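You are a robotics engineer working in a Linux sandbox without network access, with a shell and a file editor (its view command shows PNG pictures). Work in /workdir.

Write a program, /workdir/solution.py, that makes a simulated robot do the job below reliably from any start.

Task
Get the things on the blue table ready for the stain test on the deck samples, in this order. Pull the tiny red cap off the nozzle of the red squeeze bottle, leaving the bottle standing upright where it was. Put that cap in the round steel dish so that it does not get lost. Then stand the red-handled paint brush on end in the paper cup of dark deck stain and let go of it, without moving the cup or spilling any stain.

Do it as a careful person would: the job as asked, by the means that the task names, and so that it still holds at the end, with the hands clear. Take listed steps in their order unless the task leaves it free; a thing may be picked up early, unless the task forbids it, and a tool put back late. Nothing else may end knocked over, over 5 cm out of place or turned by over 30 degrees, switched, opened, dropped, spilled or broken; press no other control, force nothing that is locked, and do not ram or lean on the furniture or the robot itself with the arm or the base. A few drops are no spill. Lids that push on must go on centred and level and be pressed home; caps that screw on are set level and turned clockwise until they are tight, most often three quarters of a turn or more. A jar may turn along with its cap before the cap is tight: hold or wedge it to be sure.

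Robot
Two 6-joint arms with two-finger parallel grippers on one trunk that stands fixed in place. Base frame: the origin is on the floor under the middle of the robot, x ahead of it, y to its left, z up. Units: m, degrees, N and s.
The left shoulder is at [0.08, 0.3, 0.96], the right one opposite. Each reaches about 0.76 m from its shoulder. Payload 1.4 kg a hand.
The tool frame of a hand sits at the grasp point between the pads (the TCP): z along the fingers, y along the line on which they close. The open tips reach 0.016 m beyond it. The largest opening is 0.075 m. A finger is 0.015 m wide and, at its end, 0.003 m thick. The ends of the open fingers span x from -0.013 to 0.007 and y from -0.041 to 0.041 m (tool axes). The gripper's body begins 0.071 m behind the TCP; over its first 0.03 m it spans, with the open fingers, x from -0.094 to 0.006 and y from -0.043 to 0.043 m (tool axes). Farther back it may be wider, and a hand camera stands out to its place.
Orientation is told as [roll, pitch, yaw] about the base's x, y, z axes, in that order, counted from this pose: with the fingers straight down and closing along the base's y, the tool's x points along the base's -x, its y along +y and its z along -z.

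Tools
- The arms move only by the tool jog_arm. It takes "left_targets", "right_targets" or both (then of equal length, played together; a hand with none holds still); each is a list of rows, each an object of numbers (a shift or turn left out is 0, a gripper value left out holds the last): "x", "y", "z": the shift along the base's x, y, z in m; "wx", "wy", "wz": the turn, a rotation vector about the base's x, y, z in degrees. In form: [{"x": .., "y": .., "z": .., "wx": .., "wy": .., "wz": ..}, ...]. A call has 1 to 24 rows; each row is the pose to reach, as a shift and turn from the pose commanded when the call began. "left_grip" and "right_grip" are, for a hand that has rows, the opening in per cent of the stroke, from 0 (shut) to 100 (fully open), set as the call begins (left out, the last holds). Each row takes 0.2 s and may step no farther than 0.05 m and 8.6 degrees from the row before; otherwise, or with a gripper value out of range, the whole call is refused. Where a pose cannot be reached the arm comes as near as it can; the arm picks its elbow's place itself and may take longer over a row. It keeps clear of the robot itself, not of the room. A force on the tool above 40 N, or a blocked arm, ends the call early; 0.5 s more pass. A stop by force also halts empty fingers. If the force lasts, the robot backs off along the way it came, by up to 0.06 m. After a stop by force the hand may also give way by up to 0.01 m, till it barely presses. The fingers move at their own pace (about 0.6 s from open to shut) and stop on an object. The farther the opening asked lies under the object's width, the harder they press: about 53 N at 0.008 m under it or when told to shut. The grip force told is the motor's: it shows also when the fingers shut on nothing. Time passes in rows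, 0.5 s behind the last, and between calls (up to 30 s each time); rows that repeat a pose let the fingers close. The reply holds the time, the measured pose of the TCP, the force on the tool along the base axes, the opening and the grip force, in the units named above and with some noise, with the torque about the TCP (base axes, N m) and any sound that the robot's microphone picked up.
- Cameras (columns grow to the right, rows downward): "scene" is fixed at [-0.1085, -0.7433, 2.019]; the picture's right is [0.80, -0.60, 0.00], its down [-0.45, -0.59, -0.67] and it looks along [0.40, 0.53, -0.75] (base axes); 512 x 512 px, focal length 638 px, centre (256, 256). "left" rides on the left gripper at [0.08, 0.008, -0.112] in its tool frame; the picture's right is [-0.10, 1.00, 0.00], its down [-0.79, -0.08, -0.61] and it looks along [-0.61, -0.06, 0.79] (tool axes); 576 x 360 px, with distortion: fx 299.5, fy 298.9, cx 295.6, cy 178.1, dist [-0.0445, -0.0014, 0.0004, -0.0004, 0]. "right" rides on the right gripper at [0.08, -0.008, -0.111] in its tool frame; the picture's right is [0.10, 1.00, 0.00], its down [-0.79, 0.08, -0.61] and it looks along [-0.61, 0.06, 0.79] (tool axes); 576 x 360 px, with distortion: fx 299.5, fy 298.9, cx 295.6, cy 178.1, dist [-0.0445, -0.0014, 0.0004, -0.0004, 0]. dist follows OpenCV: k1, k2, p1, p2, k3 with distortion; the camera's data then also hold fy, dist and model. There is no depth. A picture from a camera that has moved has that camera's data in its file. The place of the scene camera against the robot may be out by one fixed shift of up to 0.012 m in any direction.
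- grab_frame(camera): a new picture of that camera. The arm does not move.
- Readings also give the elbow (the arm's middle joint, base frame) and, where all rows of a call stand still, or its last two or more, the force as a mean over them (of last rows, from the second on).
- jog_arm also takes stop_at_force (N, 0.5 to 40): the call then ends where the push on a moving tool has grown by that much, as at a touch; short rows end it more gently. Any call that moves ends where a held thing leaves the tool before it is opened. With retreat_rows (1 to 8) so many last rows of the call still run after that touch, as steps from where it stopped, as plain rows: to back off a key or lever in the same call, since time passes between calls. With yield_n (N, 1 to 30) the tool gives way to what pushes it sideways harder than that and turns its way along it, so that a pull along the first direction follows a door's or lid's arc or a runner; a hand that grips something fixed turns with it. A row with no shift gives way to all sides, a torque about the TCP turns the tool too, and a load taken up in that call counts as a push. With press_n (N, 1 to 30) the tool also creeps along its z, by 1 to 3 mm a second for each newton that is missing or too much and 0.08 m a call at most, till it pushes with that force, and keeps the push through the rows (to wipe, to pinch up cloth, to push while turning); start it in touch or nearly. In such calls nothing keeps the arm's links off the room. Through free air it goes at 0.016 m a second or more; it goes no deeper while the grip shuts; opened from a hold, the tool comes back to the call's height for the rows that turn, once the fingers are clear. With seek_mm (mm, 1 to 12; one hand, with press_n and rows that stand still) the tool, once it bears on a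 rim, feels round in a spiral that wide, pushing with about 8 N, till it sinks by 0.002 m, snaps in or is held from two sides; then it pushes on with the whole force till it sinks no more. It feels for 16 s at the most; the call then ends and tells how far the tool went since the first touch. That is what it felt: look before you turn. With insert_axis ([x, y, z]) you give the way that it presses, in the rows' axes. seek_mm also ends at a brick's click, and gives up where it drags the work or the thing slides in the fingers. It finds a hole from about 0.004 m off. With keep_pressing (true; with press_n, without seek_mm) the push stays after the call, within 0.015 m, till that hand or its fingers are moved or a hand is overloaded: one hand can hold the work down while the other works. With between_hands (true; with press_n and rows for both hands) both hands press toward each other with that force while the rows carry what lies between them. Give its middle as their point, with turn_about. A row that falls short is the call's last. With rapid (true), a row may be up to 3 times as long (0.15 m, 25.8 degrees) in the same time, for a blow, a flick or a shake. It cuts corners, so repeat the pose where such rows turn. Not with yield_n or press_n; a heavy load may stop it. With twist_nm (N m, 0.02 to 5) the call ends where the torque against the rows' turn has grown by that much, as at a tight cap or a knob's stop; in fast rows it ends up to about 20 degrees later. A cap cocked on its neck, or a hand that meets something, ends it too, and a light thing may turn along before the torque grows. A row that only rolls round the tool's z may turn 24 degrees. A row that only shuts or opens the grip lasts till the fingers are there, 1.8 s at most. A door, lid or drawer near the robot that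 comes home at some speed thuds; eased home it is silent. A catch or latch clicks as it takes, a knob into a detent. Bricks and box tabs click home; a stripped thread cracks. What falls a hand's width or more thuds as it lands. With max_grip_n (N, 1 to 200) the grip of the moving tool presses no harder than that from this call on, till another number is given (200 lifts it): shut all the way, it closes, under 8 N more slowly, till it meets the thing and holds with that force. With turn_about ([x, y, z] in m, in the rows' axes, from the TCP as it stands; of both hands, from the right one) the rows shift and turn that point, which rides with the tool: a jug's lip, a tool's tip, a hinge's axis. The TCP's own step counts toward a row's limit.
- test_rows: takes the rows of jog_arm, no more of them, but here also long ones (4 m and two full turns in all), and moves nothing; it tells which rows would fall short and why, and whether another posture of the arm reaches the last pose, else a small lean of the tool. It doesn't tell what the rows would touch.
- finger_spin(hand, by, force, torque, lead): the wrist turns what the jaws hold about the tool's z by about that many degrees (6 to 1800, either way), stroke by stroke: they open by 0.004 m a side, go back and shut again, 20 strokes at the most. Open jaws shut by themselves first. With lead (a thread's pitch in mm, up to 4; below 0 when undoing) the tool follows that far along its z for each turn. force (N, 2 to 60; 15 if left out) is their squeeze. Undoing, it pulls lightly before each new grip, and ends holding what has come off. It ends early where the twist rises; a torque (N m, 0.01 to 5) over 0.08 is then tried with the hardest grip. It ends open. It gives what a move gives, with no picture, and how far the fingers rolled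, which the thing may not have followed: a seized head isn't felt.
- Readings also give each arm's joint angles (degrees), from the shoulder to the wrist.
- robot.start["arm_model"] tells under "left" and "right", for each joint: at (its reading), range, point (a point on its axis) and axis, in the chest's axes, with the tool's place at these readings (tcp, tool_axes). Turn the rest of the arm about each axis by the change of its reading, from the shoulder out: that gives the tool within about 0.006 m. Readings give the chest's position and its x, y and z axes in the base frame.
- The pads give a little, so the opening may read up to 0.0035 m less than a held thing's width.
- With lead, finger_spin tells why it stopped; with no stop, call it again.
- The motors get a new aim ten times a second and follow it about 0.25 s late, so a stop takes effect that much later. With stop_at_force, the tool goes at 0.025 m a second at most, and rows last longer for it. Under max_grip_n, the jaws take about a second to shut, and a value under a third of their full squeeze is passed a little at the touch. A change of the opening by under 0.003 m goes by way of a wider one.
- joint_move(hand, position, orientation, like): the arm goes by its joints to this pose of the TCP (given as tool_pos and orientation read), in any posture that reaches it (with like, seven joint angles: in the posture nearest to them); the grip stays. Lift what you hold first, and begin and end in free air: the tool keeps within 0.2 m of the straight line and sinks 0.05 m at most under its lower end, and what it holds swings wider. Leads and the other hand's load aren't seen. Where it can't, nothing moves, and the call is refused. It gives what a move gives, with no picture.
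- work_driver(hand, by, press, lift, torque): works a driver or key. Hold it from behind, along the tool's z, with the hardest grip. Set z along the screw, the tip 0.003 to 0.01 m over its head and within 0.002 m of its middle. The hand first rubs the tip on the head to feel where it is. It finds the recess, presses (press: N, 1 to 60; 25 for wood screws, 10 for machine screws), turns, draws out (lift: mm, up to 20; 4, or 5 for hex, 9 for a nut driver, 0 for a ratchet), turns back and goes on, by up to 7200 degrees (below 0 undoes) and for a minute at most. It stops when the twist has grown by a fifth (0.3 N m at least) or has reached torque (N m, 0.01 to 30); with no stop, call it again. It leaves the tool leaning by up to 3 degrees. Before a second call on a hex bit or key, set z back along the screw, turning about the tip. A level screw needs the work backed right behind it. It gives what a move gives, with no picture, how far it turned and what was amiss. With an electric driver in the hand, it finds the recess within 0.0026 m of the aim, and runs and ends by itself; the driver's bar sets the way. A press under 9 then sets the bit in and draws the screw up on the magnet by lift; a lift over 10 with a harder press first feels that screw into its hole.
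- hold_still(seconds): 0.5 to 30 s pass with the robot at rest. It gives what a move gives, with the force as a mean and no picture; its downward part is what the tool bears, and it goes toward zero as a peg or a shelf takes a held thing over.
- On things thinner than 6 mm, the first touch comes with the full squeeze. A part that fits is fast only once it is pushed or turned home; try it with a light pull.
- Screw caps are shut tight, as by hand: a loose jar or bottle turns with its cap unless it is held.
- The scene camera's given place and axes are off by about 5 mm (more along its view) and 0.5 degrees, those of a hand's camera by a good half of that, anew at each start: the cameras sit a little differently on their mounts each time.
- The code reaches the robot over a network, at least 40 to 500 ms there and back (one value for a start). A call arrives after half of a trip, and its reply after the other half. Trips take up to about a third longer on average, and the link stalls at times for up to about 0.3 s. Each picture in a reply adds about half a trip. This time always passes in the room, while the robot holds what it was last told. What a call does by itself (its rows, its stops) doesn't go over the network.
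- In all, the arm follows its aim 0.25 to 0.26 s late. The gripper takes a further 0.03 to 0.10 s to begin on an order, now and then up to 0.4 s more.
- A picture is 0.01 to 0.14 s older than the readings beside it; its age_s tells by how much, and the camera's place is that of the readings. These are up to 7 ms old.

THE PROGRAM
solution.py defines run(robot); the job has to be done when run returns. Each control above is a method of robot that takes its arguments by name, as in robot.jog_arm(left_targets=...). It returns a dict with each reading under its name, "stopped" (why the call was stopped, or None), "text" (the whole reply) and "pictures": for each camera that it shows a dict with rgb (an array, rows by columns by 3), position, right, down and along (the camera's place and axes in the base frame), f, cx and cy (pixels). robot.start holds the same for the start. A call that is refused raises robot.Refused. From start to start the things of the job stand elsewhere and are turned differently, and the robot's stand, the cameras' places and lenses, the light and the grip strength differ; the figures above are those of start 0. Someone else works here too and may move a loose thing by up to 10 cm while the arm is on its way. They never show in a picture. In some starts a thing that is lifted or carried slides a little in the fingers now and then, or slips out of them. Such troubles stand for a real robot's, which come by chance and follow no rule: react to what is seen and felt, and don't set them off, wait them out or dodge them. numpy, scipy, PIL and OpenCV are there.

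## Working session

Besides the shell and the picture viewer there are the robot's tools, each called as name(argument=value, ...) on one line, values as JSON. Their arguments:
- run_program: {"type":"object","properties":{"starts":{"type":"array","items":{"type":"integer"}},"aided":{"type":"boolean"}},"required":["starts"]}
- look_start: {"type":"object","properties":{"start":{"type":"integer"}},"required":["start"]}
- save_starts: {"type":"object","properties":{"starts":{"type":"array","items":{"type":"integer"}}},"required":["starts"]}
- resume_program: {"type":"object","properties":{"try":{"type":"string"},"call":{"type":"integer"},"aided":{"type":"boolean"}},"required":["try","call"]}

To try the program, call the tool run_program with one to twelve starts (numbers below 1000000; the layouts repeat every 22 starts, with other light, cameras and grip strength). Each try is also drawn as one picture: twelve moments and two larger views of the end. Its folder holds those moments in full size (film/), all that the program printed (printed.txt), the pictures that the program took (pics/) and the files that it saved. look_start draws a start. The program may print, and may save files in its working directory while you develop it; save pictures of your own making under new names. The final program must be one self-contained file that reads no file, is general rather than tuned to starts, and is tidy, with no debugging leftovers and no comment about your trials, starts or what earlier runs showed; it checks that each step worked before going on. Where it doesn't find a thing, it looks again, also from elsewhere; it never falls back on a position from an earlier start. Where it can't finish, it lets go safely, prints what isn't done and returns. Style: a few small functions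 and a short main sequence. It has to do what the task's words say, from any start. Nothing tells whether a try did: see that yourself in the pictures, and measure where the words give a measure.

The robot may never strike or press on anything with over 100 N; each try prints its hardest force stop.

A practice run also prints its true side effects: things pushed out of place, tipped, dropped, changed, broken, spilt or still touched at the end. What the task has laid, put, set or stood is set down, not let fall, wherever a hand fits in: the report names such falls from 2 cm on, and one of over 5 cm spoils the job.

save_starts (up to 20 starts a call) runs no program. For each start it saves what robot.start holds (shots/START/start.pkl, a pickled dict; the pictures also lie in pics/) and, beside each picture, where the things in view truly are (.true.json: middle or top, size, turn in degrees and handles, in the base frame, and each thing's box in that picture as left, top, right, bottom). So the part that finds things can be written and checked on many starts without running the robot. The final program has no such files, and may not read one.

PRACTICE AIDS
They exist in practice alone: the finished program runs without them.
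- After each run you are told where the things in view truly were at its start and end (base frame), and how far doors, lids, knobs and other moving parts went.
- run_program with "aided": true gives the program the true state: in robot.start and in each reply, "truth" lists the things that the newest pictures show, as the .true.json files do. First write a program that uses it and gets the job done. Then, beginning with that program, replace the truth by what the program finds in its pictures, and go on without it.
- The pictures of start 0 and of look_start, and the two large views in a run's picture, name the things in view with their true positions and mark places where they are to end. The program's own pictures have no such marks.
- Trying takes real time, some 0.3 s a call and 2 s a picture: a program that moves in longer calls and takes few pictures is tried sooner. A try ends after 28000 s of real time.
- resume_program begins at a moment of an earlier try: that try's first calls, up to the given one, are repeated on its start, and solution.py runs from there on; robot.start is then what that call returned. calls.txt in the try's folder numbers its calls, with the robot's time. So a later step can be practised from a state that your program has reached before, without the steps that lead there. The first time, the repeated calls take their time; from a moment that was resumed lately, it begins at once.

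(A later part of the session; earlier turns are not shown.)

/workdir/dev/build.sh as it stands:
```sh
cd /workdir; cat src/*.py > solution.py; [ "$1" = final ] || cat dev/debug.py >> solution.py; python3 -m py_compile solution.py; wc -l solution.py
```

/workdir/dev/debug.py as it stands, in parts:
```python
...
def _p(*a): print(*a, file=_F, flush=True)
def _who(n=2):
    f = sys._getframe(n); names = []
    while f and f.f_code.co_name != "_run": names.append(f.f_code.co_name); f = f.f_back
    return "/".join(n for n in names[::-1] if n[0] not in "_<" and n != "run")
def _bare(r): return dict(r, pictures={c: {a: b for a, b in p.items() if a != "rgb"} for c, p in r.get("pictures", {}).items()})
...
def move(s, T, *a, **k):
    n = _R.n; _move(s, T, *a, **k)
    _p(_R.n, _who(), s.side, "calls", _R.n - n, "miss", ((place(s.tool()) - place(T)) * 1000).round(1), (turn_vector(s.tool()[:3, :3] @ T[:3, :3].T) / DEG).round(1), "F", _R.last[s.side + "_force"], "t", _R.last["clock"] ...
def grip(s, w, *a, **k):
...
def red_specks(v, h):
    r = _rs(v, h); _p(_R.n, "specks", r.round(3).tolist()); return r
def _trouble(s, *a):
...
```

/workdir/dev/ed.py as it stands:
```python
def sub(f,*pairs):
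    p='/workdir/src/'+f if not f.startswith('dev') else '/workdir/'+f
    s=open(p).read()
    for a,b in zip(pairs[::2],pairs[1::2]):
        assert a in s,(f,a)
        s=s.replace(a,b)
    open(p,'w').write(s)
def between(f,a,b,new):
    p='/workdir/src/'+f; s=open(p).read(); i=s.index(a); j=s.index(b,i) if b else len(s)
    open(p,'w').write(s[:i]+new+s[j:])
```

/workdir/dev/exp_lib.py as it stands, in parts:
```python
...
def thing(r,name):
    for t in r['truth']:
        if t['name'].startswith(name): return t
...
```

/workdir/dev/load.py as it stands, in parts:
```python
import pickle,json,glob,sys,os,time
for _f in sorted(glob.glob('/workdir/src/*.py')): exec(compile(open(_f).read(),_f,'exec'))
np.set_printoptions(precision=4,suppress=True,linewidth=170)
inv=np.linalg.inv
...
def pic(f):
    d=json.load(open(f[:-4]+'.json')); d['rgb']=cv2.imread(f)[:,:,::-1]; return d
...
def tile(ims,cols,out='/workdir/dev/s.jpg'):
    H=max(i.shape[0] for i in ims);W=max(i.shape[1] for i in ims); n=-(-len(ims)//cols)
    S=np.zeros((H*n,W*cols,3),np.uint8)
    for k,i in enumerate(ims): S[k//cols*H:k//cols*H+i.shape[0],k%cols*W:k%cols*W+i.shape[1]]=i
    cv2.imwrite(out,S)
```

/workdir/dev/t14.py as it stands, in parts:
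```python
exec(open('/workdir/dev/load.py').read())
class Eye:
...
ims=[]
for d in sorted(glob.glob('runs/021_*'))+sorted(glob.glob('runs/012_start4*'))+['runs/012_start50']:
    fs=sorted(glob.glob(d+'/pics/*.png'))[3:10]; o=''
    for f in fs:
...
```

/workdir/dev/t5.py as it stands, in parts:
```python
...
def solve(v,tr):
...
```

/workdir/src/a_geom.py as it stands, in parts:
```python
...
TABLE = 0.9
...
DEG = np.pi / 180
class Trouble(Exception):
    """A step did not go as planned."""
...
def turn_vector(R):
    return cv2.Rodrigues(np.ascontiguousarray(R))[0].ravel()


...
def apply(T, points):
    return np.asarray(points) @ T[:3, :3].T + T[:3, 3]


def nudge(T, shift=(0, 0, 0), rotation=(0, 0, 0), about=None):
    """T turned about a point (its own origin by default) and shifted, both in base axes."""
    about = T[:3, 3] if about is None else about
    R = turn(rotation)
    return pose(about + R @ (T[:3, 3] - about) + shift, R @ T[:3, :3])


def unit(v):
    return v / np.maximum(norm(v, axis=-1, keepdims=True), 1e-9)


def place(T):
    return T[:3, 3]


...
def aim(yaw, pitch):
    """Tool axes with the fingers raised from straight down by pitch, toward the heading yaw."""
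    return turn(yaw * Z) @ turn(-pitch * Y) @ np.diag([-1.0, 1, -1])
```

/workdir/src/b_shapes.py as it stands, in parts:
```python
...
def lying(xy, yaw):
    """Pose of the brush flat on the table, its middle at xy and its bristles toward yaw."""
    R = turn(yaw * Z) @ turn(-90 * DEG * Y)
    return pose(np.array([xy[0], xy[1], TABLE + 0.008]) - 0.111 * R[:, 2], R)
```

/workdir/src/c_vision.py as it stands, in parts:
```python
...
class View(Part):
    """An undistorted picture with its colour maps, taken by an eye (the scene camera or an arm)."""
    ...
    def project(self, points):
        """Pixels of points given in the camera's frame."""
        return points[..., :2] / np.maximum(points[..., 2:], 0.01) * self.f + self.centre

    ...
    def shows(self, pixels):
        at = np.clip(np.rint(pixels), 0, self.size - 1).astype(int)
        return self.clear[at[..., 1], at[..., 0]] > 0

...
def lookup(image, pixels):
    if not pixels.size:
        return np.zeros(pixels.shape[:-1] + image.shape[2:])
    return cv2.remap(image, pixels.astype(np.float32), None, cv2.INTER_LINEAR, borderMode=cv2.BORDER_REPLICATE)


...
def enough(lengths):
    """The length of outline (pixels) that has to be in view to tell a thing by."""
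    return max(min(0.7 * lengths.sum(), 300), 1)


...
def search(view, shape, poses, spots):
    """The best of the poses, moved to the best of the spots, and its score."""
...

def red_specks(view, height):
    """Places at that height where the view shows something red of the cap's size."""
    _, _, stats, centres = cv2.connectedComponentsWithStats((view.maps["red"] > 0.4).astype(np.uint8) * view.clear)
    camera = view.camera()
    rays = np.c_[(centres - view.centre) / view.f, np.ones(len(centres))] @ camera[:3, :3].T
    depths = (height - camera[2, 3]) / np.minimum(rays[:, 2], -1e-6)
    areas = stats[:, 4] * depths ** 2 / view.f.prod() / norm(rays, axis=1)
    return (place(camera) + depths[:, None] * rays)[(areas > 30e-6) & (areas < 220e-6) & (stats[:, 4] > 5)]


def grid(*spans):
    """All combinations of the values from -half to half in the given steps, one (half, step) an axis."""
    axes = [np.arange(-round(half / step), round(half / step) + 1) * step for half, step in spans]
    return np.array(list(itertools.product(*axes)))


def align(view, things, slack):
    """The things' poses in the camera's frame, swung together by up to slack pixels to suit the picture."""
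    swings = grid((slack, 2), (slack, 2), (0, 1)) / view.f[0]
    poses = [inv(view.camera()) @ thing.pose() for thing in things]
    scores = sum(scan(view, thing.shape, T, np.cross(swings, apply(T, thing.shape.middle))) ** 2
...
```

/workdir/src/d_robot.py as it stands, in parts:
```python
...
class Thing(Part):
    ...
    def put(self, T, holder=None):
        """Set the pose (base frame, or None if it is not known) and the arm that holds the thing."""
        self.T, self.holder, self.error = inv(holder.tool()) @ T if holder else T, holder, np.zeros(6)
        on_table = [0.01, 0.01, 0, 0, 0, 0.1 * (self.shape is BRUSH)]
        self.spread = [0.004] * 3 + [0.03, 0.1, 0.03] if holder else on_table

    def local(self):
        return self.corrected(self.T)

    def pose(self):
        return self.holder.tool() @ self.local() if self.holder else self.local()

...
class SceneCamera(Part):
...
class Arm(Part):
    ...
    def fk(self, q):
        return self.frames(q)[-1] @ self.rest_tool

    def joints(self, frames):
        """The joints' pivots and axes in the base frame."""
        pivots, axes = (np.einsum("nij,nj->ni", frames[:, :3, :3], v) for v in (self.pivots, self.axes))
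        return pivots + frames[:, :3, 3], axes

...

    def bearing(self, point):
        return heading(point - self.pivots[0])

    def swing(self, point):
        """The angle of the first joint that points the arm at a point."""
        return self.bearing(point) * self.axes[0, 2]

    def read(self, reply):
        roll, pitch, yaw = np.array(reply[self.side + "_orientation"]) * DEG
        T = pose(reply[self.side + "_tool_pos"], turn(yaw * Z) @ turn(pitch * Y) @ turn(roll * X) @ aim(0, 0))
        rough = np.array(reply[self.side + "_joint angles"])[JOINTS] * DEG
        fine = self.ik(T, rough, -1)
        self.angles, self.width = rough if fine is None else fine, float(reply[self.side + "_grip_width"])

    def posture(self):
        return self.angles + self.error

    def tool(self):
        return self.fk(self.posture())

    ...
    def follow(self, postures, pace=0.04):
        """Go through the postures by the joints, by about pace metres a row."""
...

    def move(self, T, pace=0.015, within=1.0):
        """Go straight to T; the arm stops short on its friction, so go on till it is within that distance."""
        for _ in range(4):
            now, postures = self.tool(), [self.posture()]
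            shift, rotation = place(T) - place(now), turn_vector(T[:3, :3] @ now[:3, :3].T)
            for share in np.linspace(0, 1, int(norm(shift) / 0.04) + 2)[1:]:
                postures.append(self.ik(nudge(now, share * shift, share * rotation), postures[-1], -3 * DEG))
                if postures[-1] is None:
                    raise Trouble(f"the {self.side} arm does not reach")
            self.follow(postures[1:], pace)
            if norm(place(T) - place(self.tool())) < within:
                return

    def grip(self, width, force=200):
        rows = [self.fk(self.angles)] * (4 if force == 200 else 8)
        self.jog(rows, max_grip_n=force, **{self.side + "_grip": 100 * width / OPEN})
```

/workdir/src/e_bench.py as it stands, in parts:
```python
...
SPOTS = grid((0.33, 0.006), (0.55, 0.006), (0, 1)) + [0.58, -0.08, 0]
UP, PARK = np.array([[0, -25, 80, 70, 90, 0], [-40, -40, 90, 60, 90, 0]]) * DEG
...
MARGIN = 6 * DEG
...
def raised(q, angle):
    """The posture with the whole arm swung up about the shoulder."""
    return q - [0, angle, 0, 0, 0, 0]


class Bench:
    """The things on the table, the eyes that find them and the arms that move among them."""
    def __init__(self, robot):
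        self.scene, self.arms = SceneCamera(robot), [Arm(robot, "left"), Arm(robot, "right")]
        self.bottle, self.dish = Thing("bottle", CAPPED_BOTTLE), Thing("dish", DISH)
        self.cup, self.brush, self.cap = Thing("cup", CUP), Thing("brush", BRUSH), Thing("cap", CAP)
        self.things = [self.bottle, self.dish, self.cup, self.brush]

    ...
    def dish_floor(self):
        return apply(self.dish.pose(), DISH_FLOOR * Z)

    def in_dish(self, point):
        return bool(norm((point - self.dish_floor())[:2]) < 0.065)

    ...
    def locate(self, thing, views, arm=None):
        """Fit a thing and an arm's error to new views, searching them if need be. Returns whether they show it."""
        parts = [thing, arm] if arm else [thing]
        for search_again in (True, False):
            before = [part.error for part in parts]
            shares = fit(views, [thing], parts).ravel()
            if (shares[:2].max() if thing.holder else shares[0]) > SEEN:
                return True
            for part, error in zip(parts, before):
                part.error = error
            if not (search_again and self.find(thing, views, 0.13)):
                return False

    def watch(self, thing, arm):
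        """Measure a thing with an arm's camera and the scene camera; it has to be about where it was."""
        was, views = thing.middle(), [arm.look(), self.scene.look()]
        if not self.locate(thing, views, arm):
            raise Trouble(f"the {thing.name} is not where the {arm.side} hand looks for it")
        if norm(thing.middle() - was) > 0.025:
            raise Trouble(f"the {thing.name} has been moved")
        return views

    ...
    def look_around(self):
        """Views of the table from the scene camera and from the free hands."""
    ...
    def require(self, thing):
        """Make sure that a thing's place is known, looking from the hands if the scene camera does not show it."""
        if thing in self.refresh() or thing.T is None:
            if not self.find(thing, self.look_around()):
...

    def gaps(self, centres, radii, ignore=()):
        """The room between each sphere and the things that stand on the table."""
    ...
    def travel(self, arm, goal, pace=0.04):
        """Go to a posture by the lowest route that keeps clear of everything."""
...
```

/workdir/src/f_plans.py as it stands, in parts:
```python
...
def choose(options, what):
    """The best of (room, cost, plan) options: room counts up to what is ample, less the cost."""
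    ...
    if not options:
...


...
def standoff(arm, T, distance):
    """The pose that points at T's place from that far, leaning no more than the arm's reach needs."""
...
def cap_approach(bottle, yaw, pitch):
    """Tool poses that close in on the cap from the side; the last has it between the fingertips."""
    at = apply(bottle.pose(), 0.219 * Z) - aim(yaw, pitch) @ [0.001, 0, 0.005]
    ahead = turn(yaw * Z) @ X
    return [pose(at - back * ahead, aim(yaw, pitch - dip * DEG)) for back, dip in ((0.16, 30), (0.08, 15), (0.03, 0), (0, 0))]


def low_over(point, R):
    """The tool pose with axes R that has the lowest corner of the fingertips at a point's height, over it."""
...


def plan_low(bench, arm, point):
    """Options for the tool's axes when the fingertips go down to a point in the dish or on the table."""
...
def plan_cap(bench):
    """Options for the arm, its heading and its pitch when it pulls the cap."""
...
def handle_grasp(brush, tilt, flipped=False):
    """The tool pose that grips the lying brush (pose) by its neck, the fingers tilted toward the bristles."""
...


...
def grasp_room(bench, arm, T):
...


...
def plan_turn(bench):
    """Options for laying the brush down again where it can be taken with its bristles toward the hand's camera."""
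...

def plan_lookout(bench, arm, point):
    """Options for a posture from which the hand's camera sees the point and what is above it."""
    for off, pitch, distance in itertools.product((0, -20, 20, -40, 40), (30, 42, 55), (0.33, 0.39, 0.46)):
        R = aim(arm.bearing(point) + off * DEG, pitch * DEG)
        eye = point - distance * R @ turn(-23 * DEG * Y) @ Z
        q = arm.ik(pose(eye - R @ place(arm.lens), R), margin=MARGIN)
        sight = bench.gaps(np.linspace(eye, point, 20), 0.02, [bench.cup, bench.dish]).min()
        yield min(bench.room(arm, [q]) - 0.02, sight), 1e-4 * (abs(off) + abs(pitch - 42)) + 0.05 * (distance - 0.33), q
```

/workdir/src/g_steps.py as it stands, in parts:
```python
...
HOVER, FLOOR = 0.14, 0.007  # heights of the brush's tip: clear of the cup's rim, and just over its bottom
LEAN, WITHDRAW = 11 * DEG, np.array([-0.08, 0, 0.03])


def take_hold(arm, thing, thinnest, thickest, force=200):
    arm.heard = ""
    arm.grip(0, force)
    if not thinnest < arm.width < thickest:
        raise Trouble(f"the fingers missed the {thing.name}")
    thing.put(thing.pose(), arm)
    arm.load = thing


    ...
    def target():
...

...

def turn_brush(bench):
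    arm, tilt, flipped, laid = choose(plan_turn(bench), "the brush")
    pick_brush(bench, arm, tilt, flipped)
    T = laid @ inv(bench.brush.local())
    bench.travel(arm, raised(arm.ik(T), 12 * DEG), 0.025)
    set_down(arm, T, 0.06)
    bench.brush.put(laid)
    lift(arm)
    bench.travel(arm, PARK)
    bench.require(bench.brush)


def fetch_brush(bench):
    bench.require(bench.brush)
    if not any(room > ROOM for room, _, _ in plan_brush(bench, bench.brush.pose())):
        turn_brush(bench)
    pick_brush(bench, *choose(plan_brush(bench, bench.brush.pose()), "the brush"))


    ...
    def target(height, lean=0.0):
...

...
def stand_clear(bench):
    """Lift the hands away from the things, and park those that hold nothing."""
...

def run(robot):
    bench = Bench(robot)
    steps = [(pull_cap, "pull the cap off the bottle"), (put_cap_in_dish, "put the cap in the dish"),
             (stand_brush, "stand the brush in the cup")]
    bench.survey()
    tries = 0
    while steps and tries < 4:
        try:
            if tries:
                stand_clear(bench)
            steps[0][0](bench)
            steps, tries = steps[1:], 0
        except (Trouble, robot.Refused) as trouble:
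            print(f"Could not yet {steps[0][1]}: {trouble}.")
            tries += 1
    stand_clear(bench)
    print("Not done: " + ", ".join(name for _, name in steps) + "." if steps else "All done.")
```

View /workdir/dev/s.jpg

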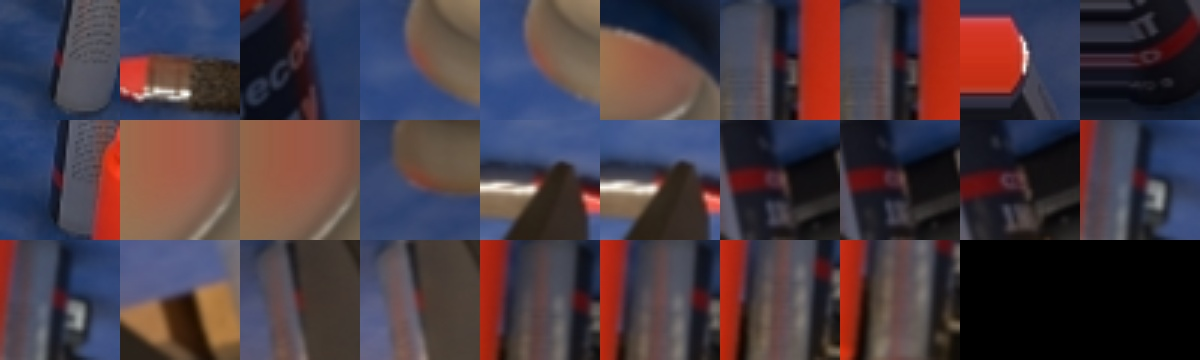

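```bash
cd /workdir; cat > dev/t15.py <<'E'
exec(open('/workdir/dev/load.py').read())
class Eye:
    def camera(s,v): return v.T
ims=[]
def show(f,h,box):
    v=View(pic(f),Eye())
    if 'scene' not in f: v.clear[275:]=0
    for p in red_specks(v,h):
        if box(p):
            uv=v.project(apply(inv(v.T),p)); dist=norm(p-place(v.T)); rad=.016*v.f[0]/dist
            ang=np.arange(24)*15*DEG; ring=lookup(v.rgb,(uv+rad*np.c_[np.cos(ang),np.sin(ang)])[None])[0]
            core=lookup(v.rgb,(uv+grid((1,1),(1,1)))[None])[0]; sat=((core[:,0]-core[:,1:].max(1))/(core[:,0]+10)).max()
            im=cv2.resize(cv2.getRectSubPix(v.rgb[:,:,::-1].clip(0,255).astype(np.uint8),(40,40),tuple(uv.tolist())),None,fx=3,fy=3)
            cv2.putText(im,f'{sat:.2f} b{(ring[:,2]>1.2*ring[:,0]).mean():.1f}',(2,14),0,.5,(0,255,255),1); cv2.putText(im,d[-2:]+os.path.basename(f)[3:5],(2,114),0,.45,(0,255,255),1); ims.append(im)
for d in sorted(glob.glob('runs/021_*')):
    fs=sorted(glob.glob(d+'/pics/*.png'))
    for f in fs[3:10]: show(f,TABLE+.004,lambda p:.2<p[0]<1 and abs(p[1])<.7)
    show([f for f in fs if 'scene' in f][-1],.917,lambda p:.3<p[0]<.6 and -.05<p[1]<.33)
for d in ['runs/012_start44','runs/012_start46','runs/012_start50']:
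    show(sorted(glob.glob(d+'/pics/*scene.png'))[-1],.904,lambda p:.2<p[0]<1 and abs(p[1])<.7)
tile(ims,10)
E
python3 dev/t15.py; grep -h specks runs/021_*/trace.txt | cut -c1-150
```

```text
89 specks [[0.452, 0.182, 0.917], [0.893, 0.061, 0.917]]
56 specks [[0.386, 0.23, 0.917], [0.549, 0.44, 0.917], [0.892, 0.135, 0.917]]
96 specks [[0.448, 0.165, 0.917]]
55 specks [[0.5, 0.064, 0.917], [0.54, 0.138, 0.917]]
61 specks [[0.397, 0.245, 0.917]]
101 specks [[0.458, 0.001, 0.917], [0.404, -0.063, 0.917], [0.563, -0.158, 0.917]]
59 specks [[0.469, 0.041, 0.917]]
56 specks [[0.422, 0.217, 0.917]]
109 specks [[0.454, 0.164, 0.917], [0.605, 0.378, 0.917], [0.931, 0.037, 0.917]]
58 specks [[0.541, 0.218, 0.917], [0.536, 0.134, 0.917]]
57 specks [[0.408, 0.086, 0.917], [0.487, -0.132, 0.917]]
57 specks [[0.472, 0.195, 0.917]]
```

View /workdir/dev/s.jpg

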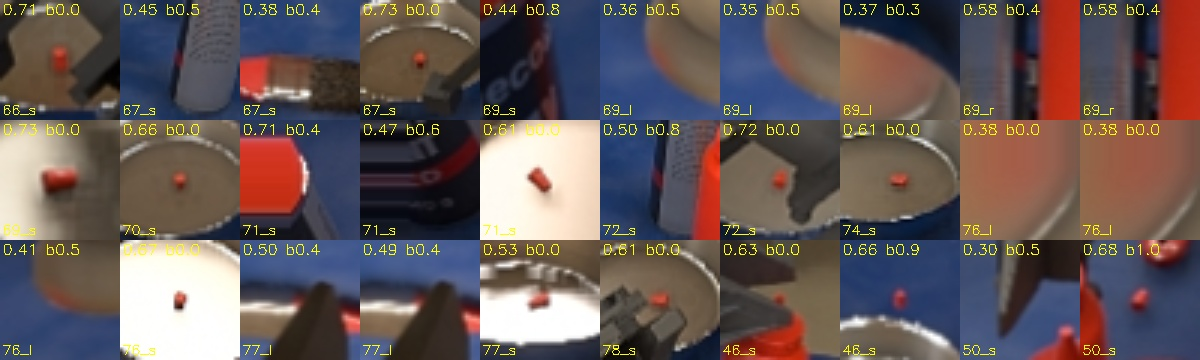

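```bash
cd /workdir; cp -r src /tmp/src_021; cat > /tmp/p.py <<'E'
import sys; sys.path.insert(0,'/workdir/dev')
from ed import *
between('c_vision.py','def red_specks','def grid','''def red_specks(view, height):
    """Places at that height where the view shows something as red and as small as the cap.

    Each comes with the share of its surroundings that is bare table.
    """
    count, labels, stats, centres = cv2.connectedComponentsWithStats((view.maps["red"] > 0.4) * view.clear)
    camera, circle = view.camera(), unit(grid((1, 0.5), (1, 0.5))[::2] + 0.01)
    specks = []
    for i in range(1, count):
        ray = camera[:3, :3] @ np.r_[(centres[i] - view.centre) / view.f, 1]
        depth = (height - camera[2, 3]) / min(ray[2], -1e-6)
        if stats[i, 4] > 5 and 30e-6 < stats[i, 4] * depth ** 2 / view.f.prod() / norm(ray) < 220e-6:
            r, g, b = view.rgb[labels == i].T
            around = lookup(view.rgb, centres[i] + 0.016 / depth * view.f * circle[None])[0]
            if ((r - np.maximum(g, b)) / (r + 10)).max() > 0.48:
                specks.append((place(camera) + depth * ray, (around[:, 2] > 1.2 * around[:, 0]).mean()))
    return specks


''')
between('d_robot.py','    def ik(','    def bearing','''    def step(self, q, T, damping):
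        """A damped change of the posture q that brings the tool nearer to T, and how far off it is."""
        frames = self.frames(q)
        now, (pivots, axes) = frames[-1] @ self.rest_tool, self.joints(frames)
        miss = np.r_[place(T) - place(now), 0.2 * turn_vector(T[:3, :3] @ now[:3, :3].T)]
        J = np.r_[np.cross(axes, place(now) - pivots).T, 0.2 * axes.T]
        return J.T @ np.linalg.solve(J @ J.T + damping ** 2 * np.eye(6), miss), norm(miss)

    def ik(self, T, q=None, margin=0.0):
        """The posture near q that puts the tool at T with every joint that far from its stops, or None."""
        if q is None:
            q = np.array([self.swing(place(T)), 20 * DEG, 80 * DEG, 30 * DEG, 90 * DEG, 0])
        for _ in range(30):
            step, miss = self.step(q, T, 0.0055)
            if miss < 5e-5:
                return q
            q = np.clip(q + step * min(1, 0.5 / np.abs(step).max()), *(self.limits + [margin, -margin]).T)
        return None

''')
between('d_robot.py','    def move(','    def grip','''    def move(self, T, pace=0.015, within=None):
        """Go straight to T and, if a tolerance is given, settle there."""
        now, postures = self.tool(), [self.posture()]
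        shift, rotation = place(T) - place(now), turn_vector(T[:3, :3] @ now[:3, :3].T)
        if not within or norm(shift) > 0.006:
            for share in np.linspace(0, 1, int(norm(shift) / 0.04) + 2)[1:]:
                postures.append(self.ik(nudge(now, share * shift, share * rotation), postures[-1], -3 * DEG))
                if postures[-1] is None:
                    raise Trouble(f"the {self.side} arm does not reach")
            self.follow(postures[1:], pace)
        if within:
            self.settle(T, within)

    def settle(self, T, within):
        """The joints stop short on their friction: urge them on, but not so far as to lean on anything."""
        urged = np.zeros(3)
        for _ in range(8):
            goal = self.posture() + self.step(self.posture(), T, 0.1)[0]
            shift = place(self.fk(goal)) - place(self.tool())
            if norm(shift) < within or norm(urged) > 0.02:
                return
            urged += shift
            self.follow([goal], 0.01)

''')
sub('e_bench.py','''        parts = [thing, arm] if arm else [thing]
''','''        if thing is self.cap:
            return self.spot_cap(views[0])
        parts = [thing, arm] if arm else [thing]
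''','''    def watch(self''','''    def spot_cap(self, view):
        """Place the fallen cap at the nearest red speck that the view shows. Returns whether there is one."""
        was = place(self.cap.pose())
        spots = [spot for spot, _ in red_specks(view, was[2]) if norm(spot - was) < 0.024]
        if spots:
            self.cap.put(pose(min(spots, key=lambda spot: norm(spot - was))))
        return bool(spots)

    def watch(self''')
sub('f_plans.py','apply(bottle.pose(), 0.219 * Z)','apply(bottle.pose(), 0.222 * Z)',
'''def plan_lookout''','''def plan_aside(bench, arm):
    """Options for the tool's pose when it lays its load on a free spot of the table."""
    for spot, yaw in itertools.product(grid((0.1, 0.1), (0.3, 0.05)) + [0.47, -0.05], range(0, 360, 45)):
        if arm.load is bench.brush:
            T = lying(spot, yaw * DEG) @ inv(arm.load.local())
            points = apply(lying(spot, yaw * DEG), np.linspace(0, 0.22, 8)[:, None] * Z)
        else:
            points = np.array([[*spot, TABLE + 0.003]])
            T = low_over(points[0], aim(yaw * DEG, 20 * DEG))
        yield min(bench.gaps(points, 0.03).min(), grasp_room(bench, arm, T)), 0.01 * norm(spot - place(arm.tool())[:2]), T


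def plan_lookout''')
between('g_steps.py','def take_hold','def turn_brush','''def take_hold(arm, thing, thinnest, thickest):
    """Check that the shut fingers have the thing between them."""
    if not thinnest < arm.width < thickest:
        raise Trouble(f"the fingers missed the {thing.name}")
    thing.put(thing.pose(), arm)
    arm.load = thing


def let_go(arm, width):
    thing, arm.load = arm.load, None
    thing.put(thing.pose())
    arm.grip(width)


def lift(arm):
    """Raise the hand, straight up if it reaches."""
    above = nudge(arm.tool(), HOVER * Z)
    if arm.ik(above, arm.posture(), MARGIN) is None:
        arm.follow([raised(arm.posture(), 14 * DEG)], 0.015)
    else:
        arm.move(above)


def reach_down(bench, arm, thing, opening, target):
    """Put the open fingers round a thing on the table, looking again as they near the pose target()."""
    arm.grip(opening)
    bench.travel(arm, arm.ik(standoff(arm, target(), 0.11)))
    bench.watch(thing, arm)
    arm.move(standoff(arm, target(), 0.035), within=0.005)
    bench.watch(thing, arm)
    arm.move(nudge(target(), 0.008 * Z), within=0.003)
    bench.watch(thing, arm)
    arm.move(target(), pace=0.005, within=0.002)


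def set_down(arm, T, width):
    """Lower the load until the tool is at T, and let go of it."""
    arm.move(nudge(T, 0.012 * Z), within=0.004)
    arm.move(T, pace=0.005, within=0.003)
    let_go(arm, width)


def pinch_cap(arm, T):
    """Shut the fingers gently on the cap, clear of the nozzle; its taper tells whether they are low enough."""
    arm.heard = ""
    for drop in (0, 0.003, 0.006):
        if drop:
            arm.grip(0.03)
        arm.move(nudge(T, -drop * Z), within=0.0015)
        arm.grip(0, GENTLY)
        if arm.width > 0.006 or "pop" in arm.heard:
            return


def tug(arm):
    """Pull upward by degrees, leaning against the wrist's give, until the cap has popped and is clear."""
    start = arm.tool()
    give = 120 * DEG * unit(np.cross(start[:3, 2], Z))
    for _ in range(24):
        risen = place(arm.tool())[2] - place(start)[2]
        loose = arm.heard.rfind("pop") > arm.heard.rfind("snap")
        if loose and risen > 0.015:
            return
        if not loose and risen > 0.005:
            break
        step = 0.012 if loose else 0.004
        arm.move(nudge(start, (risen + step) * Z, step * give), pace=0.004)
    arm.move(start, pace=0.004, within=0.002)
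    let_go(arm, 0.045)
    raise Trouble("the cap did not come off")


def cap_on_nozzle(bench, view):
    points = apply(inv(view.camera()) @ bench.bottle.pose(), grid(*[(0.002, 0.002)] * 3) + 0.221 * Z)
    return lookup(view.maps["red"], view.project(points)[None]).mean() > 0.3


def pull_cap(bench):
    bottle = bench.bottle
    bench.require(bottle)
    if bench.cap.holder:
        return
    arm, yaw, pitch = choose(plan_cap(bench), "the cap")
    arm.grip(0.045)
    bench.travel(arm, arm.ik(cap_approach(bottle, yaw, pitch)[0]))
    view = bench.watch(bottle, arm)[0]
    if bottle.shape is BOTTLE and not cap_on_nozzle(bench, view):
        return bench.travel(arm, PARK)
    for stage, within in ((1, 0.005), (2, 0.004), (3, 0.003)):
        arm.move(cap_approach(bottle, yaw, pitch)[stage], within=within)
        bench.watch(bottle, arm)
    pinch_cap(arm, cap_approach(bottle, yaw, pitch)[3])
    bottle.shape = BOTTLE
    bench.cap.put(bottle.pose() @ pose(0.213 * Z))
    take_hold(arm, bench.cap, 0.004, 0.012)
    tug(arm)
    arm.move(nudge(cap_approach(bottle, yaw, pitch)[2], 0.02 * Z))
    arm.move(cap_approach(bottle, yaw, pitch)[0])
    bench.watch(bottle, arm)


def cap_in_dish(bench, views):
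    return any(bench.in_dish(spot) for view in views for spot, _ in red_specks(view, bench.dish_floor()[2]))


def recover_cap(bench, views):
    """Pick the cap up from where the views show it on the table; if they do not, look at the nozzle again."""
    specks = [speck for view in views for speck in red_specks(view, TABLE + 0.004)]
    specks = [(spot, bare) for spot, bare in specks if bare > 0.5 and norm(SPOTS[:, :2] - spot[:2], axis=1).min() < 0.05]
    if not specks:
        pull_cap(bench)
        if not bench.cap.holder:
            raise Trouble("the cap was not found")
        return
    spot = max(specks, key=lambda a: sum(bare ** 4 for spot, bare in specks if norm(spot - a[0]) < 0.02))[0]
    bench.cap.put(pose(spot))
    arm, R = choose((option for arm in bench.arms for option in plan_low(bench, arm, spot)), "the cap")
    reach_down(bench, arm, bench.cap, 0.035, lambda: low_over(place(bench.cap.pose()) - 0.006 * Z, R))
    arm.grip(0, GENTLY)
    take_hold(arm, bench.cap, 0.004, 0.016)
    lift(arm)


def put_cap_in_dish(bench):
    bench.require(bench.dish)
    if not bench.cap.holder:
        views = bench.look_around()
        if cap_in_dish(bench, views):
            return
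        recover_cap(bench, views)
    arm, R = choose(plan_low(bench, bench.cap.holder, bench.dish_floor()), "the dish")
    bench.travel(arm, arm.ik(standoff(arm, low_over(bench.dish_floor(), R), 0.11)), 0.025)
    bench.watch(bench.dish, arm)
    set_down(arm, low_over(bench.dish_floor(), R), 0.04)
    arm.move(standoff(arm, arm.tool(), 0.11))
    if not cap_in_dish(bench, bench.watch(bench.dish, arm)):
        raise Trouble("the cap is not seen in the dish")
    bench.travel(arm, PARK)


def pick_brush(bench, arm, tilt, flipped=False):
    reach_down(bench, arm, bench.brush, 0.06, lambda: handle_grasp(bench.brush.pose(), tilt, flipped))
    arm.grip(0)
    take_hold(arm, bench.brush, 0.014, 0.034)
    lift(arm)


def lay_down(bench, arm, T):
    bench.travel(arm, arm.ik(standoff(arm, T, 0.11)), 0.025)
    set_down(arm, T, 0.06)
    lift(arm)
    bench.travel(arm, PARK)


''')
between('g_steps.py','def turn_brush','def fetch_brush','''def turn_brush(bench):
    arm, tilt, flipped, laid = choose(plan_turn(bench), "the brush")
    pick_brush(bench, arm, tilt, flipped)
    lay_down(bench, arm, laid @ inv(bench.brush.local()))
    bench.brush.put(laid)
    bench.require(bench.brush)


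''')
sub('g_steps.py','LEAN, WITHDRAW','GENTLY = 15  # newtons of grip on the cap\nLEAN, WITHDRAW')
between('g_steps.py','def run(',None,'''def put_loads_aside(bench):
    for arm in bench.arms:
        if arm.load:
            lay_down(bench, arm, choose(plan_aside(bench, arm), "a free spot"))


def achieve(bench, step, name, tries):
    """Take a step, standing clear and starting it afresh after any trouble. Returns whether it worked."""
    for tried in range(tries):
        try:
            if tried:
                stand_clear(bench)
            step(bench)
            return True
        except (Trouble, bench.robot.Refused) as trouble:
            print(f"Could not yet {name}: {trouble}.")
    return False


def run(robot):
    bench = Bench(robot)
    steps = [(Bench.survey, "look over the table"), (pull_cap, "pull the cap off the bottle"),
             (put_cap_in_dish, "put the cap in the dish"), (stand_brush, "stand the brush in the cup")]
    while steps and achieve(bench, *steps[0], tries=6):
        steps.pop(0)
    achieve(bench, stand_clear, "clear the hands", tries=2)
    achieve(bench, put_loads_aside, "lay down what is held", tries=2)
    print("Not done: " + ", ".join(name for _, name in steps) + "." if steps else "All done.")
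''')
sub('e_bench.py','self.scene, self.arms = SceneCamera(robot), [','self.robot, self.scene, self.arms = robot, SceneCamera(robot), [')
sub('dev/debug.py','_p(_R.n, "specks", r.round(3).tolist())','_p(_R.n, "specks", [(a.round(4).tolist(), round(float(b), 2)) for a, b in r])',
'_p(_R.n, _who(), s.side, "calls"','_p(_R.n, _who().replace("achieve/", ""), s.side, "calls"',
'n[0] not in "_<" and n != "run"','n[0] not in "_<" and n not in ("run", "achieve")')
E
python3 /tmp/p.py; sh dev/build.sh; sed -i 's/exec(compile/exec(compile/' dev/load.py; python3 - <<'E'
exec(open('/workdir/dev/load.py').read())
print(unit(grid((1, 0.5), (1, 0.5))[::2] + 0.01))
E
```

```text
1190 solution.py
[[-0.7071 -0.7071]
 [-0.9999  0.0101]
 [-0.7     0.7141]
 [-0.7071 -0.7071]
 [-0.6928  0.7211]
 [ 0.0101 -0.9999]
 [ 0.7071  0.7071]
 [ 0.0099  1.    ]
 [ 0.7211 -0.6928]
 [ 0.7071  0.7071]
 [ 0.7141 -0.7   ]
 [ 1.      0.0099]
 [ 0.7071  0.7071]]
```

```bash
cd /workdir; cat > /tmp/p.py <<'E'
import sys; sys.path.insert(0,'/workdir/dev')
from ed import *
sub('c_vision.py','camera, circle = view.camera(), unit(grid((1, 0.5), (1, 0.5))[::2] + 0.01)','camera, angles = view.camera(), np.arange(0, 360, 15) * DEG\n    circle = np.c_[np.cos(angles), np.sin(angles)]')
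E
python3 /tmp/p.py; sh dev/build.sh
cat > dev/sum.py <<'E'
import sys,glob,re
for d in sorted(glob.glob(sys.argv[1])):
    L=open(d+'/trace.txt').read().split('\n'); o=[]
    for i,l in enumerate(L):
        if 'pinch_cap' in l and ' calls ' in l: o.append('pinch%s miss%s'%(re.search(r'calls (\d+)',l)[1],re.search(r'miss (\[.*?\])',l)[1].replace(' ',',').replace(',,',',')))
        if 'grip 0 ' in l: o.append('w%.1f/%.0fN'%(float(l.split()[-2])*1000,float(l.split()[-1])))
        if '/tug' in l and ' calls ' in l: o.append('.')
        if '!!' in l: o.append(str(re.findall(r"'heard': '(.*?)'",l))+('STOP' if 'stopped' in l else ''))
        if 'TROUBLE' in l: o.append('<'+' '.join(l.split()[3:])+'>')
    print(d[5:],' '.join(o).replace('. ','.'))
E
```

```text
1191 solution.py
```

run_program(starts=[79,80,81,82,83,84,85,86,87,88,90,97])

```text
start 79: the program ran to its end; ended at 159 s after 115 calls; force stops 0; side effects: none; picture: runs/033_start79/film.png
truly, at the start (base frame, m): red squeeze bottle middle [0.649, 0.181, 1.006], turned 60.0 degrees; nozzle cap middle [0.649, 0.181, 1.119], turned 60.0 degrees; steel parts dish middle [0.469, 0.203, 0.921], turned 161.0 degrees; paint brush middle [0.351, -0.191, 0.908], turned -85.0 degrees; stain cup top [0.505, -0.269, 0.905], turned 36.0 degrees; cup of deck stain middle [0.505, -0.269, 0.956], turned 36.0 degrees
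truly, at the end (base frame, m): red squeeze bottle middle [0.649, 0.181, 1.006], turned 60.0 degrees; nozzle cap middle [0.494, 0.196, 0.918], turned 78.0 degrees; steel parts dish middle [0.469, 0.203, 0.921], turned 161.0 degrees; paint brush middle [0.535, -0.269, 1.009], turned -179.0 degrees; stain cup top [0.505, -0.269, 0.905], turned 36.0 degrees; cup of deck stain middle [0.505, -0.269, 0.956], turned 36.0 degrees
truly, parts that move: drill chuck turns from 0 (shut) to 360 (open) degrees: 0 at the start, 0 to 0 on the way, 0 at the end; drill clutch ring turns from 0 (shut) to 330 (open) degrees: 210 at the start, 210 to 210 on the way, 210 at the end; drill direction switch slides from 0 (shut) to 6 (open) mm: 0 at the start, 0 to 0 on the way, 0 at the end; drill trigger slides from 0 (shut) to 8 (open) mm: -0 at the start, -0 to -0 on the way, -0 at the end
All done.

start 80: the program ran to its end; ended at 275 s after 189 calls; force stops 0; side effects: none; picture: runs/033_start80/film.png
truly, at the start (base frame, m): red squeeze bottle middle [0.652, -0.12, 1.006], turned 26.0 degrees; nozzle cap middle [0.652, -0.12, 1.119], turned 26.0 degrees; steel parts dish middle [0.417, 0.129, 0.921], turned -141.0 degrees; paint brush middle [0.512, -0.285, 0.908], turned 24.0 degrees; cup of deck stain middle [0.582, -0.429, 0.956], turned -145.0 degrees
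truly, at the end (base frame, m): red squeeze bottle middle [0.651, -0.12, 1.006], turned 26.0 degrees; steel parts dish middle [0.417, 0.129, 0.921], turned -141.0 degrees; paint brush middle [0.61, -0.436, 1.01], turned 166.0 degrees; stain cup top [0.582, -0.429, 0.905], turned -145.0 degrees
truly, parts that move: drill direction switch slides from 0 (shut) to 6 (open) mm: 0 at the start, 0 to 0 on the way, 0 at the end; drill clutch ring turns from 0 (shut) to 330 (open) degrees: 210 at the start, 210 to 210 on the way, 210 at the end; drill trigger slides from 0 (shut) to 8 (open) mm: -0 at the start, -0 to -0 on the way, -0 at the end; drill chuck turns from 0 (shut) to 360 (open) degrees: 0 at the start, 0 to 0 on the way, 0 at the end; stain remover spray trigger turns from 0 (shut) to 20 (open) degrees: -0 at the start, -0 to -0 on the way, -0 at the end
at call 61: Could not yet pull the cap off the bottle: the cap did not come off.
All done.

start 81: the program ran to its end; ended at 197 s after 138 calls; force stops 0; side effects: none; picture: runs/033_start81/film.png
truly, at the start (base frame, m): red squeeze bottle middle [0.673, 0.089, 1.006], turned 10.0 degrees; steel parts dish middle [0.388, 0.155, 0.921], turned -145.0 degrees; paint brush middle [0.393, -0.118, 0.908], turned 70.0 degrees
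truly, at the end (base frame, m): red squeeze bottle middle [0.673, 0.089, 1.006], turned 10.0 degrees; steel parts dish middle [0.388, 0.155, 0.921], turned -145.0 degrees; paint brush middle [0.658, -0.218, 1.01], turned -166.0 degrees; stain cup top [0.63, -0.225, 0.905], turned 18.0 degrees
truly, parts that move: drill chuck turns from 0 (shut) to 360 (open) degrees: 0 at the start, 0 to 0 on the way, 0 at the end; drill clutch ring turns from 0 (shut) to 330 (open) degrees: 210 at the start, 210 to 210 on the way, 210 at the end; drill direction switch slides from 0 (shut) to 6 (open) mm: 0 at the start, 0 to 0 on the way, 0 at the end; drill trigger slides from 0 (shut) to 8 (open) mm: -0 at the start, -0 to -0 on the way, -0 at the end
All done.

start 82: the program ran to its end; ended at 185 s after 109 calls; force stops 0; side effects: none; picture: runs/033_start82/film.png
truly, at the start (base frame, m): red squeeze bottle middle [0.571, -0.044, 1.006], turned 48.0 degrees; nozzle cap middle [0.571, -0.044, 1.119], turned 48.0 degrees; steel parts dish middle [0.372, 0.109, 0.921], turned -35.0 degrees; paint brush middle [0.362, -0.164, 0.908], turned -86.0 degrees; stain cup top [0.492, -0.307, 0.905], turned -48.0 degrees; cup of deck stain middle [0.492, -0.307, 0.956], turned -48.0 degrees
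truly, at the end (base frame, m): red squeeze bottle middle [0.571, -0.044, 1.006], turned 48.0 degrees; nozzle cap middle [0.391, 0.1, 0.918], turned 60.0 degrees; steel parts dish middle [0.372, 0.109, 0.921], turned -35.0 degrees; paint brush middle [0.521, -0.306, 1.01], turned -179.0 degrees; stain cup top [0.492, -0.307, 0.905], turned -49.0 degrees; cup of deck stain middle [0.492, -0.307, 0.956], turned -49.0 degrees
truly, parts that move: drill clutch ring turns from 0 (shut) to 330 (open) degrees: 210 at the start, 210 to 210 on the way, 210 at the end; drill direction switch slides from 0 (shut) to 6 (open) mm: 0 at the start, 0 to 0 on the way, 0 at the end; drill chuck turns from 0 (shut) to 360 (open) degrees: 0 at the start, 0 to 0 on the way, 0 at the end; drill trigger slides from 0 (shut) to 8 (open) mm: -0 at the start, -0 to -0 on the way, -0 at the end
All done.

start 83: the program ran to its end; ended at 154 s after 108 calls; force stops 0; side effects: none; picture: runs/033_start83/film.png
truly, at the start (base frame, m): red squeeze bottle middle [0.659, 0.153, 1.006], turned 84.0 degrees; nozzle cap middle [0.659, 0.153, 1.119], turned 84.0 degrees; steel parts dish middle [0.484, 0.243, 0.921], turned 171.0 degrees; paint brush middle [0.363, -0.18, 0.908], turned 73.0 degrees; cup of deck stain middle [0.598, -0.227, 0.956], turned -161.0 degrees
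truly, at the end (base frame, m): red squeeze bottle middle [0.659, 0.153, 1.006], turned 84.0 degrees; steel parts dish middle [0.484, 0.243, 0.921], turned 171.0 degrees; paint brush middle [0.628, -0.223, 1.009], turned -173.0 degrees; stain cup top [0.598, -0.227, 0.905], turned -161.0 degrees
truly, parts that move: drill chuck turns from 0 (shut) to 360 (open) degrees: 0 at the start, 0 to 0 on the way, 0 at the end; drill clutch ring turns from 0 (shut) to 330 (open) degrees: 210 at the start, 210 to 210 on the way, 210 at the end; drill direction switch slides from 0 (shut) to 6 (open) mm: 0 at the start, 0 to 0 on the way, 0 at the end; drill trigger slides from 0 (shut) to 8 (open) mm: -0 at the start, -0 to -0 on the way, -0 at the end; stain remover spray trigger turns from 0 (shut) to 20 (open) degrees: -0 at the start, -0 to -0 on the way, -0 at the end
All done.

start 84: the program ran to its end; ended at 309 s after 193 calls; force stops 0; side effects: none; picture: runs/033_start84/film.png
truly, at the start (base frame, m): red squeeze bottle middle [0.659, 0.111, 1.006], turned -74.0 degrees; nozzle cap middle [0.659, 0.111, 1.119], turned -74.0 degrees; steel parts dish middle [0.364, 0.124, 0.921], turned 97.0 degrees; paint brush middle [0.426, -0.161, 0.908], turned -163.0 degrees; stain cup top [0.641, -0.239, 0.905], turned 68.0 degrees
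truly, at the end (base frame, m): red squeeze bottle middle [0.66, 0.111, 1.006], turned -75.0 degrees; nozzle cap middle [0.66, 0.111, 1.12], turned -78.0 degrees; steel parts dish middle [0.364, 0.124, 0.921], turned 97.0 degrees; paint brush middle [0.426, -0.161, 0.908], turned -163.0 degrees
truly, parts that move: drill chuck turns from 0 (shut) to 360 (open) degrees: 0 at the start, 0 to 0 on the way, 0 at the end; drill clutch ring turns from 0 (shut) to 330 (open) degrees: 210 at the start, 210 to 210 on the way, 210 at the end; drill trigger slides from 0 (shut) to 8 (open) mm: -0 at the start, -0 to -0 on the way, -0 at the end; drill direction switch slides from 0 (shut) to 6 (open) mm: 0 at the start, 0 to 0 on the way, 0 at the end
at call 56: Could not yet pull the cap off the bottle: the cap did not come off.
at call 81: Could not yet pull the cap off the bottle: the cap did not come off.
at call 107: Could not yet pull the cap off the bottle: the cap did not come off.
at call 131: Could not yet pull the cap off the bottle: the cap did not come off.
at call 162: Could not yet pull the cap off the bottle: the cap did not come off.
at call 191: Could not yet pull the cap off the bottle: the cap did not come off.
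Not done: pull the cap off the bottle, put the cap in the dish, stand the brush in the cup.

start 85: the program ran to its end; ended at 227 s after 136 calls; force stops 0; side effects: none; picture: runs/033_start85/film.png
truly, at the start (base frame, m): red squeeze bottle middle [0.636, 0.189, 1.006], turned 141.0 degrees; nozzle cap middle [0.636, 0.189, 1.119], turned 141.0 degrees; steel parts dish middle [0.444, 0.233, 0.921], turned -34.0 degrees; paint brush middle [0.492, 0.008, 0.908], turned 164.0 degrees; stain cup top [0.66, -0.172, 0.905], turned -3.0 degrees
truly, at the end (base frame, m): red squeeze bottle middle [0.636, 0.189, 1.006], turned 141.0 degrees; nozzle cap middle [0.459, 0.231, 0.918], turned 68.0 degrees; steel parts dish middle [0.444, 0.233, 0.921], turned -34.0 degrees; paint brush middle [0.69, -0.166, 1.009], turned -169.0 degrees; stain cup top [0.66, -0.172, 0.905], turned -3.0 degrees
truly, parts that move: drill chuck turns from 0 (shut) to 360 (open) degrees: 0 at the start, 0 to 0 on the way, 0 at the end; drill clutch ring turns from 0 (shut) to 330 (open) degrees: 210 at the start, 210 to 210 on the way, 210 at the end; drill direction switch slides from 0 (shut) to 6 (open) mm: 0 at the start, 0 to 0 on the way, 0 at the end; drill trigger slides from 0 (shut) to 8 (open) mm: -0 at the start, -0 to -0 on the way, -0 at the end; stain remover spray trigger turns from 0 (shut) to 20 (open) degrees: -0 at the start, -0 to -0 on the way, -0 at the end
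All done.

start 86: the program ran to its end; ended at 224 s after 146 calls; force stops 0; side effects: none; picture: runs/033_start86/film.png
truly, at the start (base frame, m): red squeeze bottle middle [0.672, 0.127, 1.006], turned -27.0 degrees; nozzle cap middle [0.672, 0.127, 1.119], turned -27.0 degrees; steel parts dish middle [0.521, 0.153, 0.921], turned -101.0 degrees; paint brush middle [0.468, -0.027, 0.908], turned 176.0 degrees; cup of deck stain middle [0.542, -0.187, 0.956], turned 88.0 degrees
truly, at the end (base frame, m): red squeeze bottle middle [0.672, 0.127, 1.006], turned -27.0 degrees; nozzle cap middle [0.535, 0.148, 0.918], turned -130.0 degrees; steel parts dish middle [0.521, 0.153, 0.921], turned -101.0 degrees; paint brush middle [0.57, -0.181, 1.01], turned -168.0 degrees; stain cup top [0.542, -0.187, 0.905], turned 88.0 degrees
truly, parts that move: drill direction switch slides from 0 (shut) to 6 (open) mm: 0 at the start, 0 to 0 on the way, 0 at the end; drill clutch ring turns from 0 (shut) to 330 (open) degrees: 210 at the start, 210 to 210 on the way, 210 at the end; drill trigger slides from 0 (shut) to 8 (open) mm: -0 at the start, -0 to -0 on the way, -0 at the end; drill chuck turns from 0 (shut) to 360 (open) degrees: 0 at the start, 0 to 0 on the way, 0 at the end
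All done.

start 87: the program ran to its end; ended at 153 s after 115 calls; force stops 0; side effects: none; picture: runs/033_start87/film.png
truly, at the start (base frame, m): red squeeze bottle middle [0.698, 0.02, 1.006], turned 78.0 degrees; nozzle cap middle [0.698, 0.02, 1.119], turned 78.0 degrees; steel parts dish middle [0.531, 0.13, 0.921], turned 150.0 degrees; paint brush middle [0.353, -0.2, 0.908], turned -82.0 degrees; stain cup top [0.522, -0.065, 0.905], turned 91.0 degrees; cup of deck stain middle [0.522, -0.065, 0.956], turned 91.0 degrees
truly, at the end (base frame, m): red squeeze bottle middle [0.698, 0.02, 1.006], turned 78.0 degrees; nozzle cap middle [0.533, 0.135, 0.918], turned 82.0 degrees; steel parts dish middle [0.531, 0.13, 0.921], turned 150.0 degrees; paint brush middle [0.549, -0.052, 1.009], turned -154.0 degrees; stain cup top [0.522, -0.065, 0.905], turned 90.0 degrees
truly, parts that move: drill direction switch slides from 0 (shut) to 6 (open) mm: 0 at the start, 0 to 0 on the way, 0 at the end; drill clutch ring turns from 0 (shut) to 330 (open) degrees: 210 at the start, 210 to 210 on the way, 210 at the end; drill trigger slides from 0 (shut) to 8 (open) mm: -0 at the start, -0 to -0 on the way, -0 at the end; drill chuck turns from 0 (shut) to 360 (open) degrees: 0 at the start, 0 to 0 on the way, 0 at the end
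All done.

start 88: the program ran to its end; ended at 291 s after 194 calls; force stops 0; side effects: none; picture: runs/033_start88/film.png
truly, at the start (base frame, m): red squeeze bottle middle [0.727, 0.015, 1.006], turned -180.0 degrees; steel parts dish middle [0.454, 0.183, 0.921], turned 121.0 degrees; paint brush middle [0.442, -0.085, 0.908], turned -28.0 degrees; stain cup top [0.634, -0.24, 0.905], turned 45.0 degrees
truly, at the end (base frame, m): red squeeze bottle middle [0.727, 0.015, 1.006], turned 180.0 degrees; steel parts dish middle [0.454, 0.183, 0.921], turned 121.0 degrees; paint brush middle [0.649, -0.237, 1.009], turned 164.0 degrees; stain cup top [0.62, -0.229, 0.905], turned 22.0 degrees
truly, parts that move: drill direction switch slides from 0 (shut) to 6 (open) mm: 0 at the start, 0 to 0 on the way, 0 at the end; drill clutch ring turns from 0 (shut) to 330 (open) degrees: 210 at the start, 210 to 210 on the way, 210 at the end; drill trigger slides from 0 (shut) to 8 (open) mm: -0 at the start, -0 to -0 on the way, -0 at the end; drill chuck turns from 0 (shut) to 360 (open) degrees: 0 at the start, 0 to 0 on the way, 0 at the end; stain remover spray trigger turns from 0 (shut) to 20 (open) degrees: -0 at the start, -0 to -0 on the way, -0 at the end
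at call 111: Could not yet stand the brush in the cup: the right arm was stopped: stopped in row 14 (right hand): the arm was blocked; the commanded pose is now the measured one.
at call 149: Could not yet stand the brush in the cup: the right arm was stopped: stopped in row 13 (right hand): the arm was blocked; the commanded pose is now the measured one.
at call 191: Could not yet stand the brush in the cup: the cup has been moved.
All done.

start 90: the program ran to its end; ended at 177 s after 121 calls; force stops 0; side effects: none; picture: runs/033_start90/film.png
truly, at the start (base frame, m): red squeeze bottle middle [0.788, 0.303, 1.006], turned 23.0 degrees; steel parts dish middle [0.451, 0.174, 0.921], turned -96.0 degrees; paint brush middle [0.448, -0.069, 0.908], turned -129.0 degrees; cup of deck stain middle [0.647, -0.199, 0.956], turned -50.0 degrees
truly, at the end (base frame, m): red squeeze bottle middle [0.788, 0.303, 0.995]; steel parts dish middle [0.451, 0.174, 0.921], turned -96.0 degrees; paint brush middle [0.676, -0.192, 1.009], turned -167.0 degrees; stain cup top [0.647, -0.199, 0.905], turned -50.0 degrees
truly, parts that move: drill chuck turns from 0 (shut) to 360 (open) degrees: 0 at the start, 0 to 0 on the way, 0 at the end; drill clutch ring turns from 0 (shut) to 330 (open) degrees: 210 at the start, 210 to 210 on the way, 210 at the end; drill direction switch slides from 0 (shut) to 6 (open) mm: 0 at the start, 0 to 0 on the way, 0 at the end; stain remover spray trigger turns from 0 (shut) to 20 (open) degrees: -0 at the start, -0 to -0 on the way, -0 at the end
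All done.

start 97: the simulator could not run this start; take another
```

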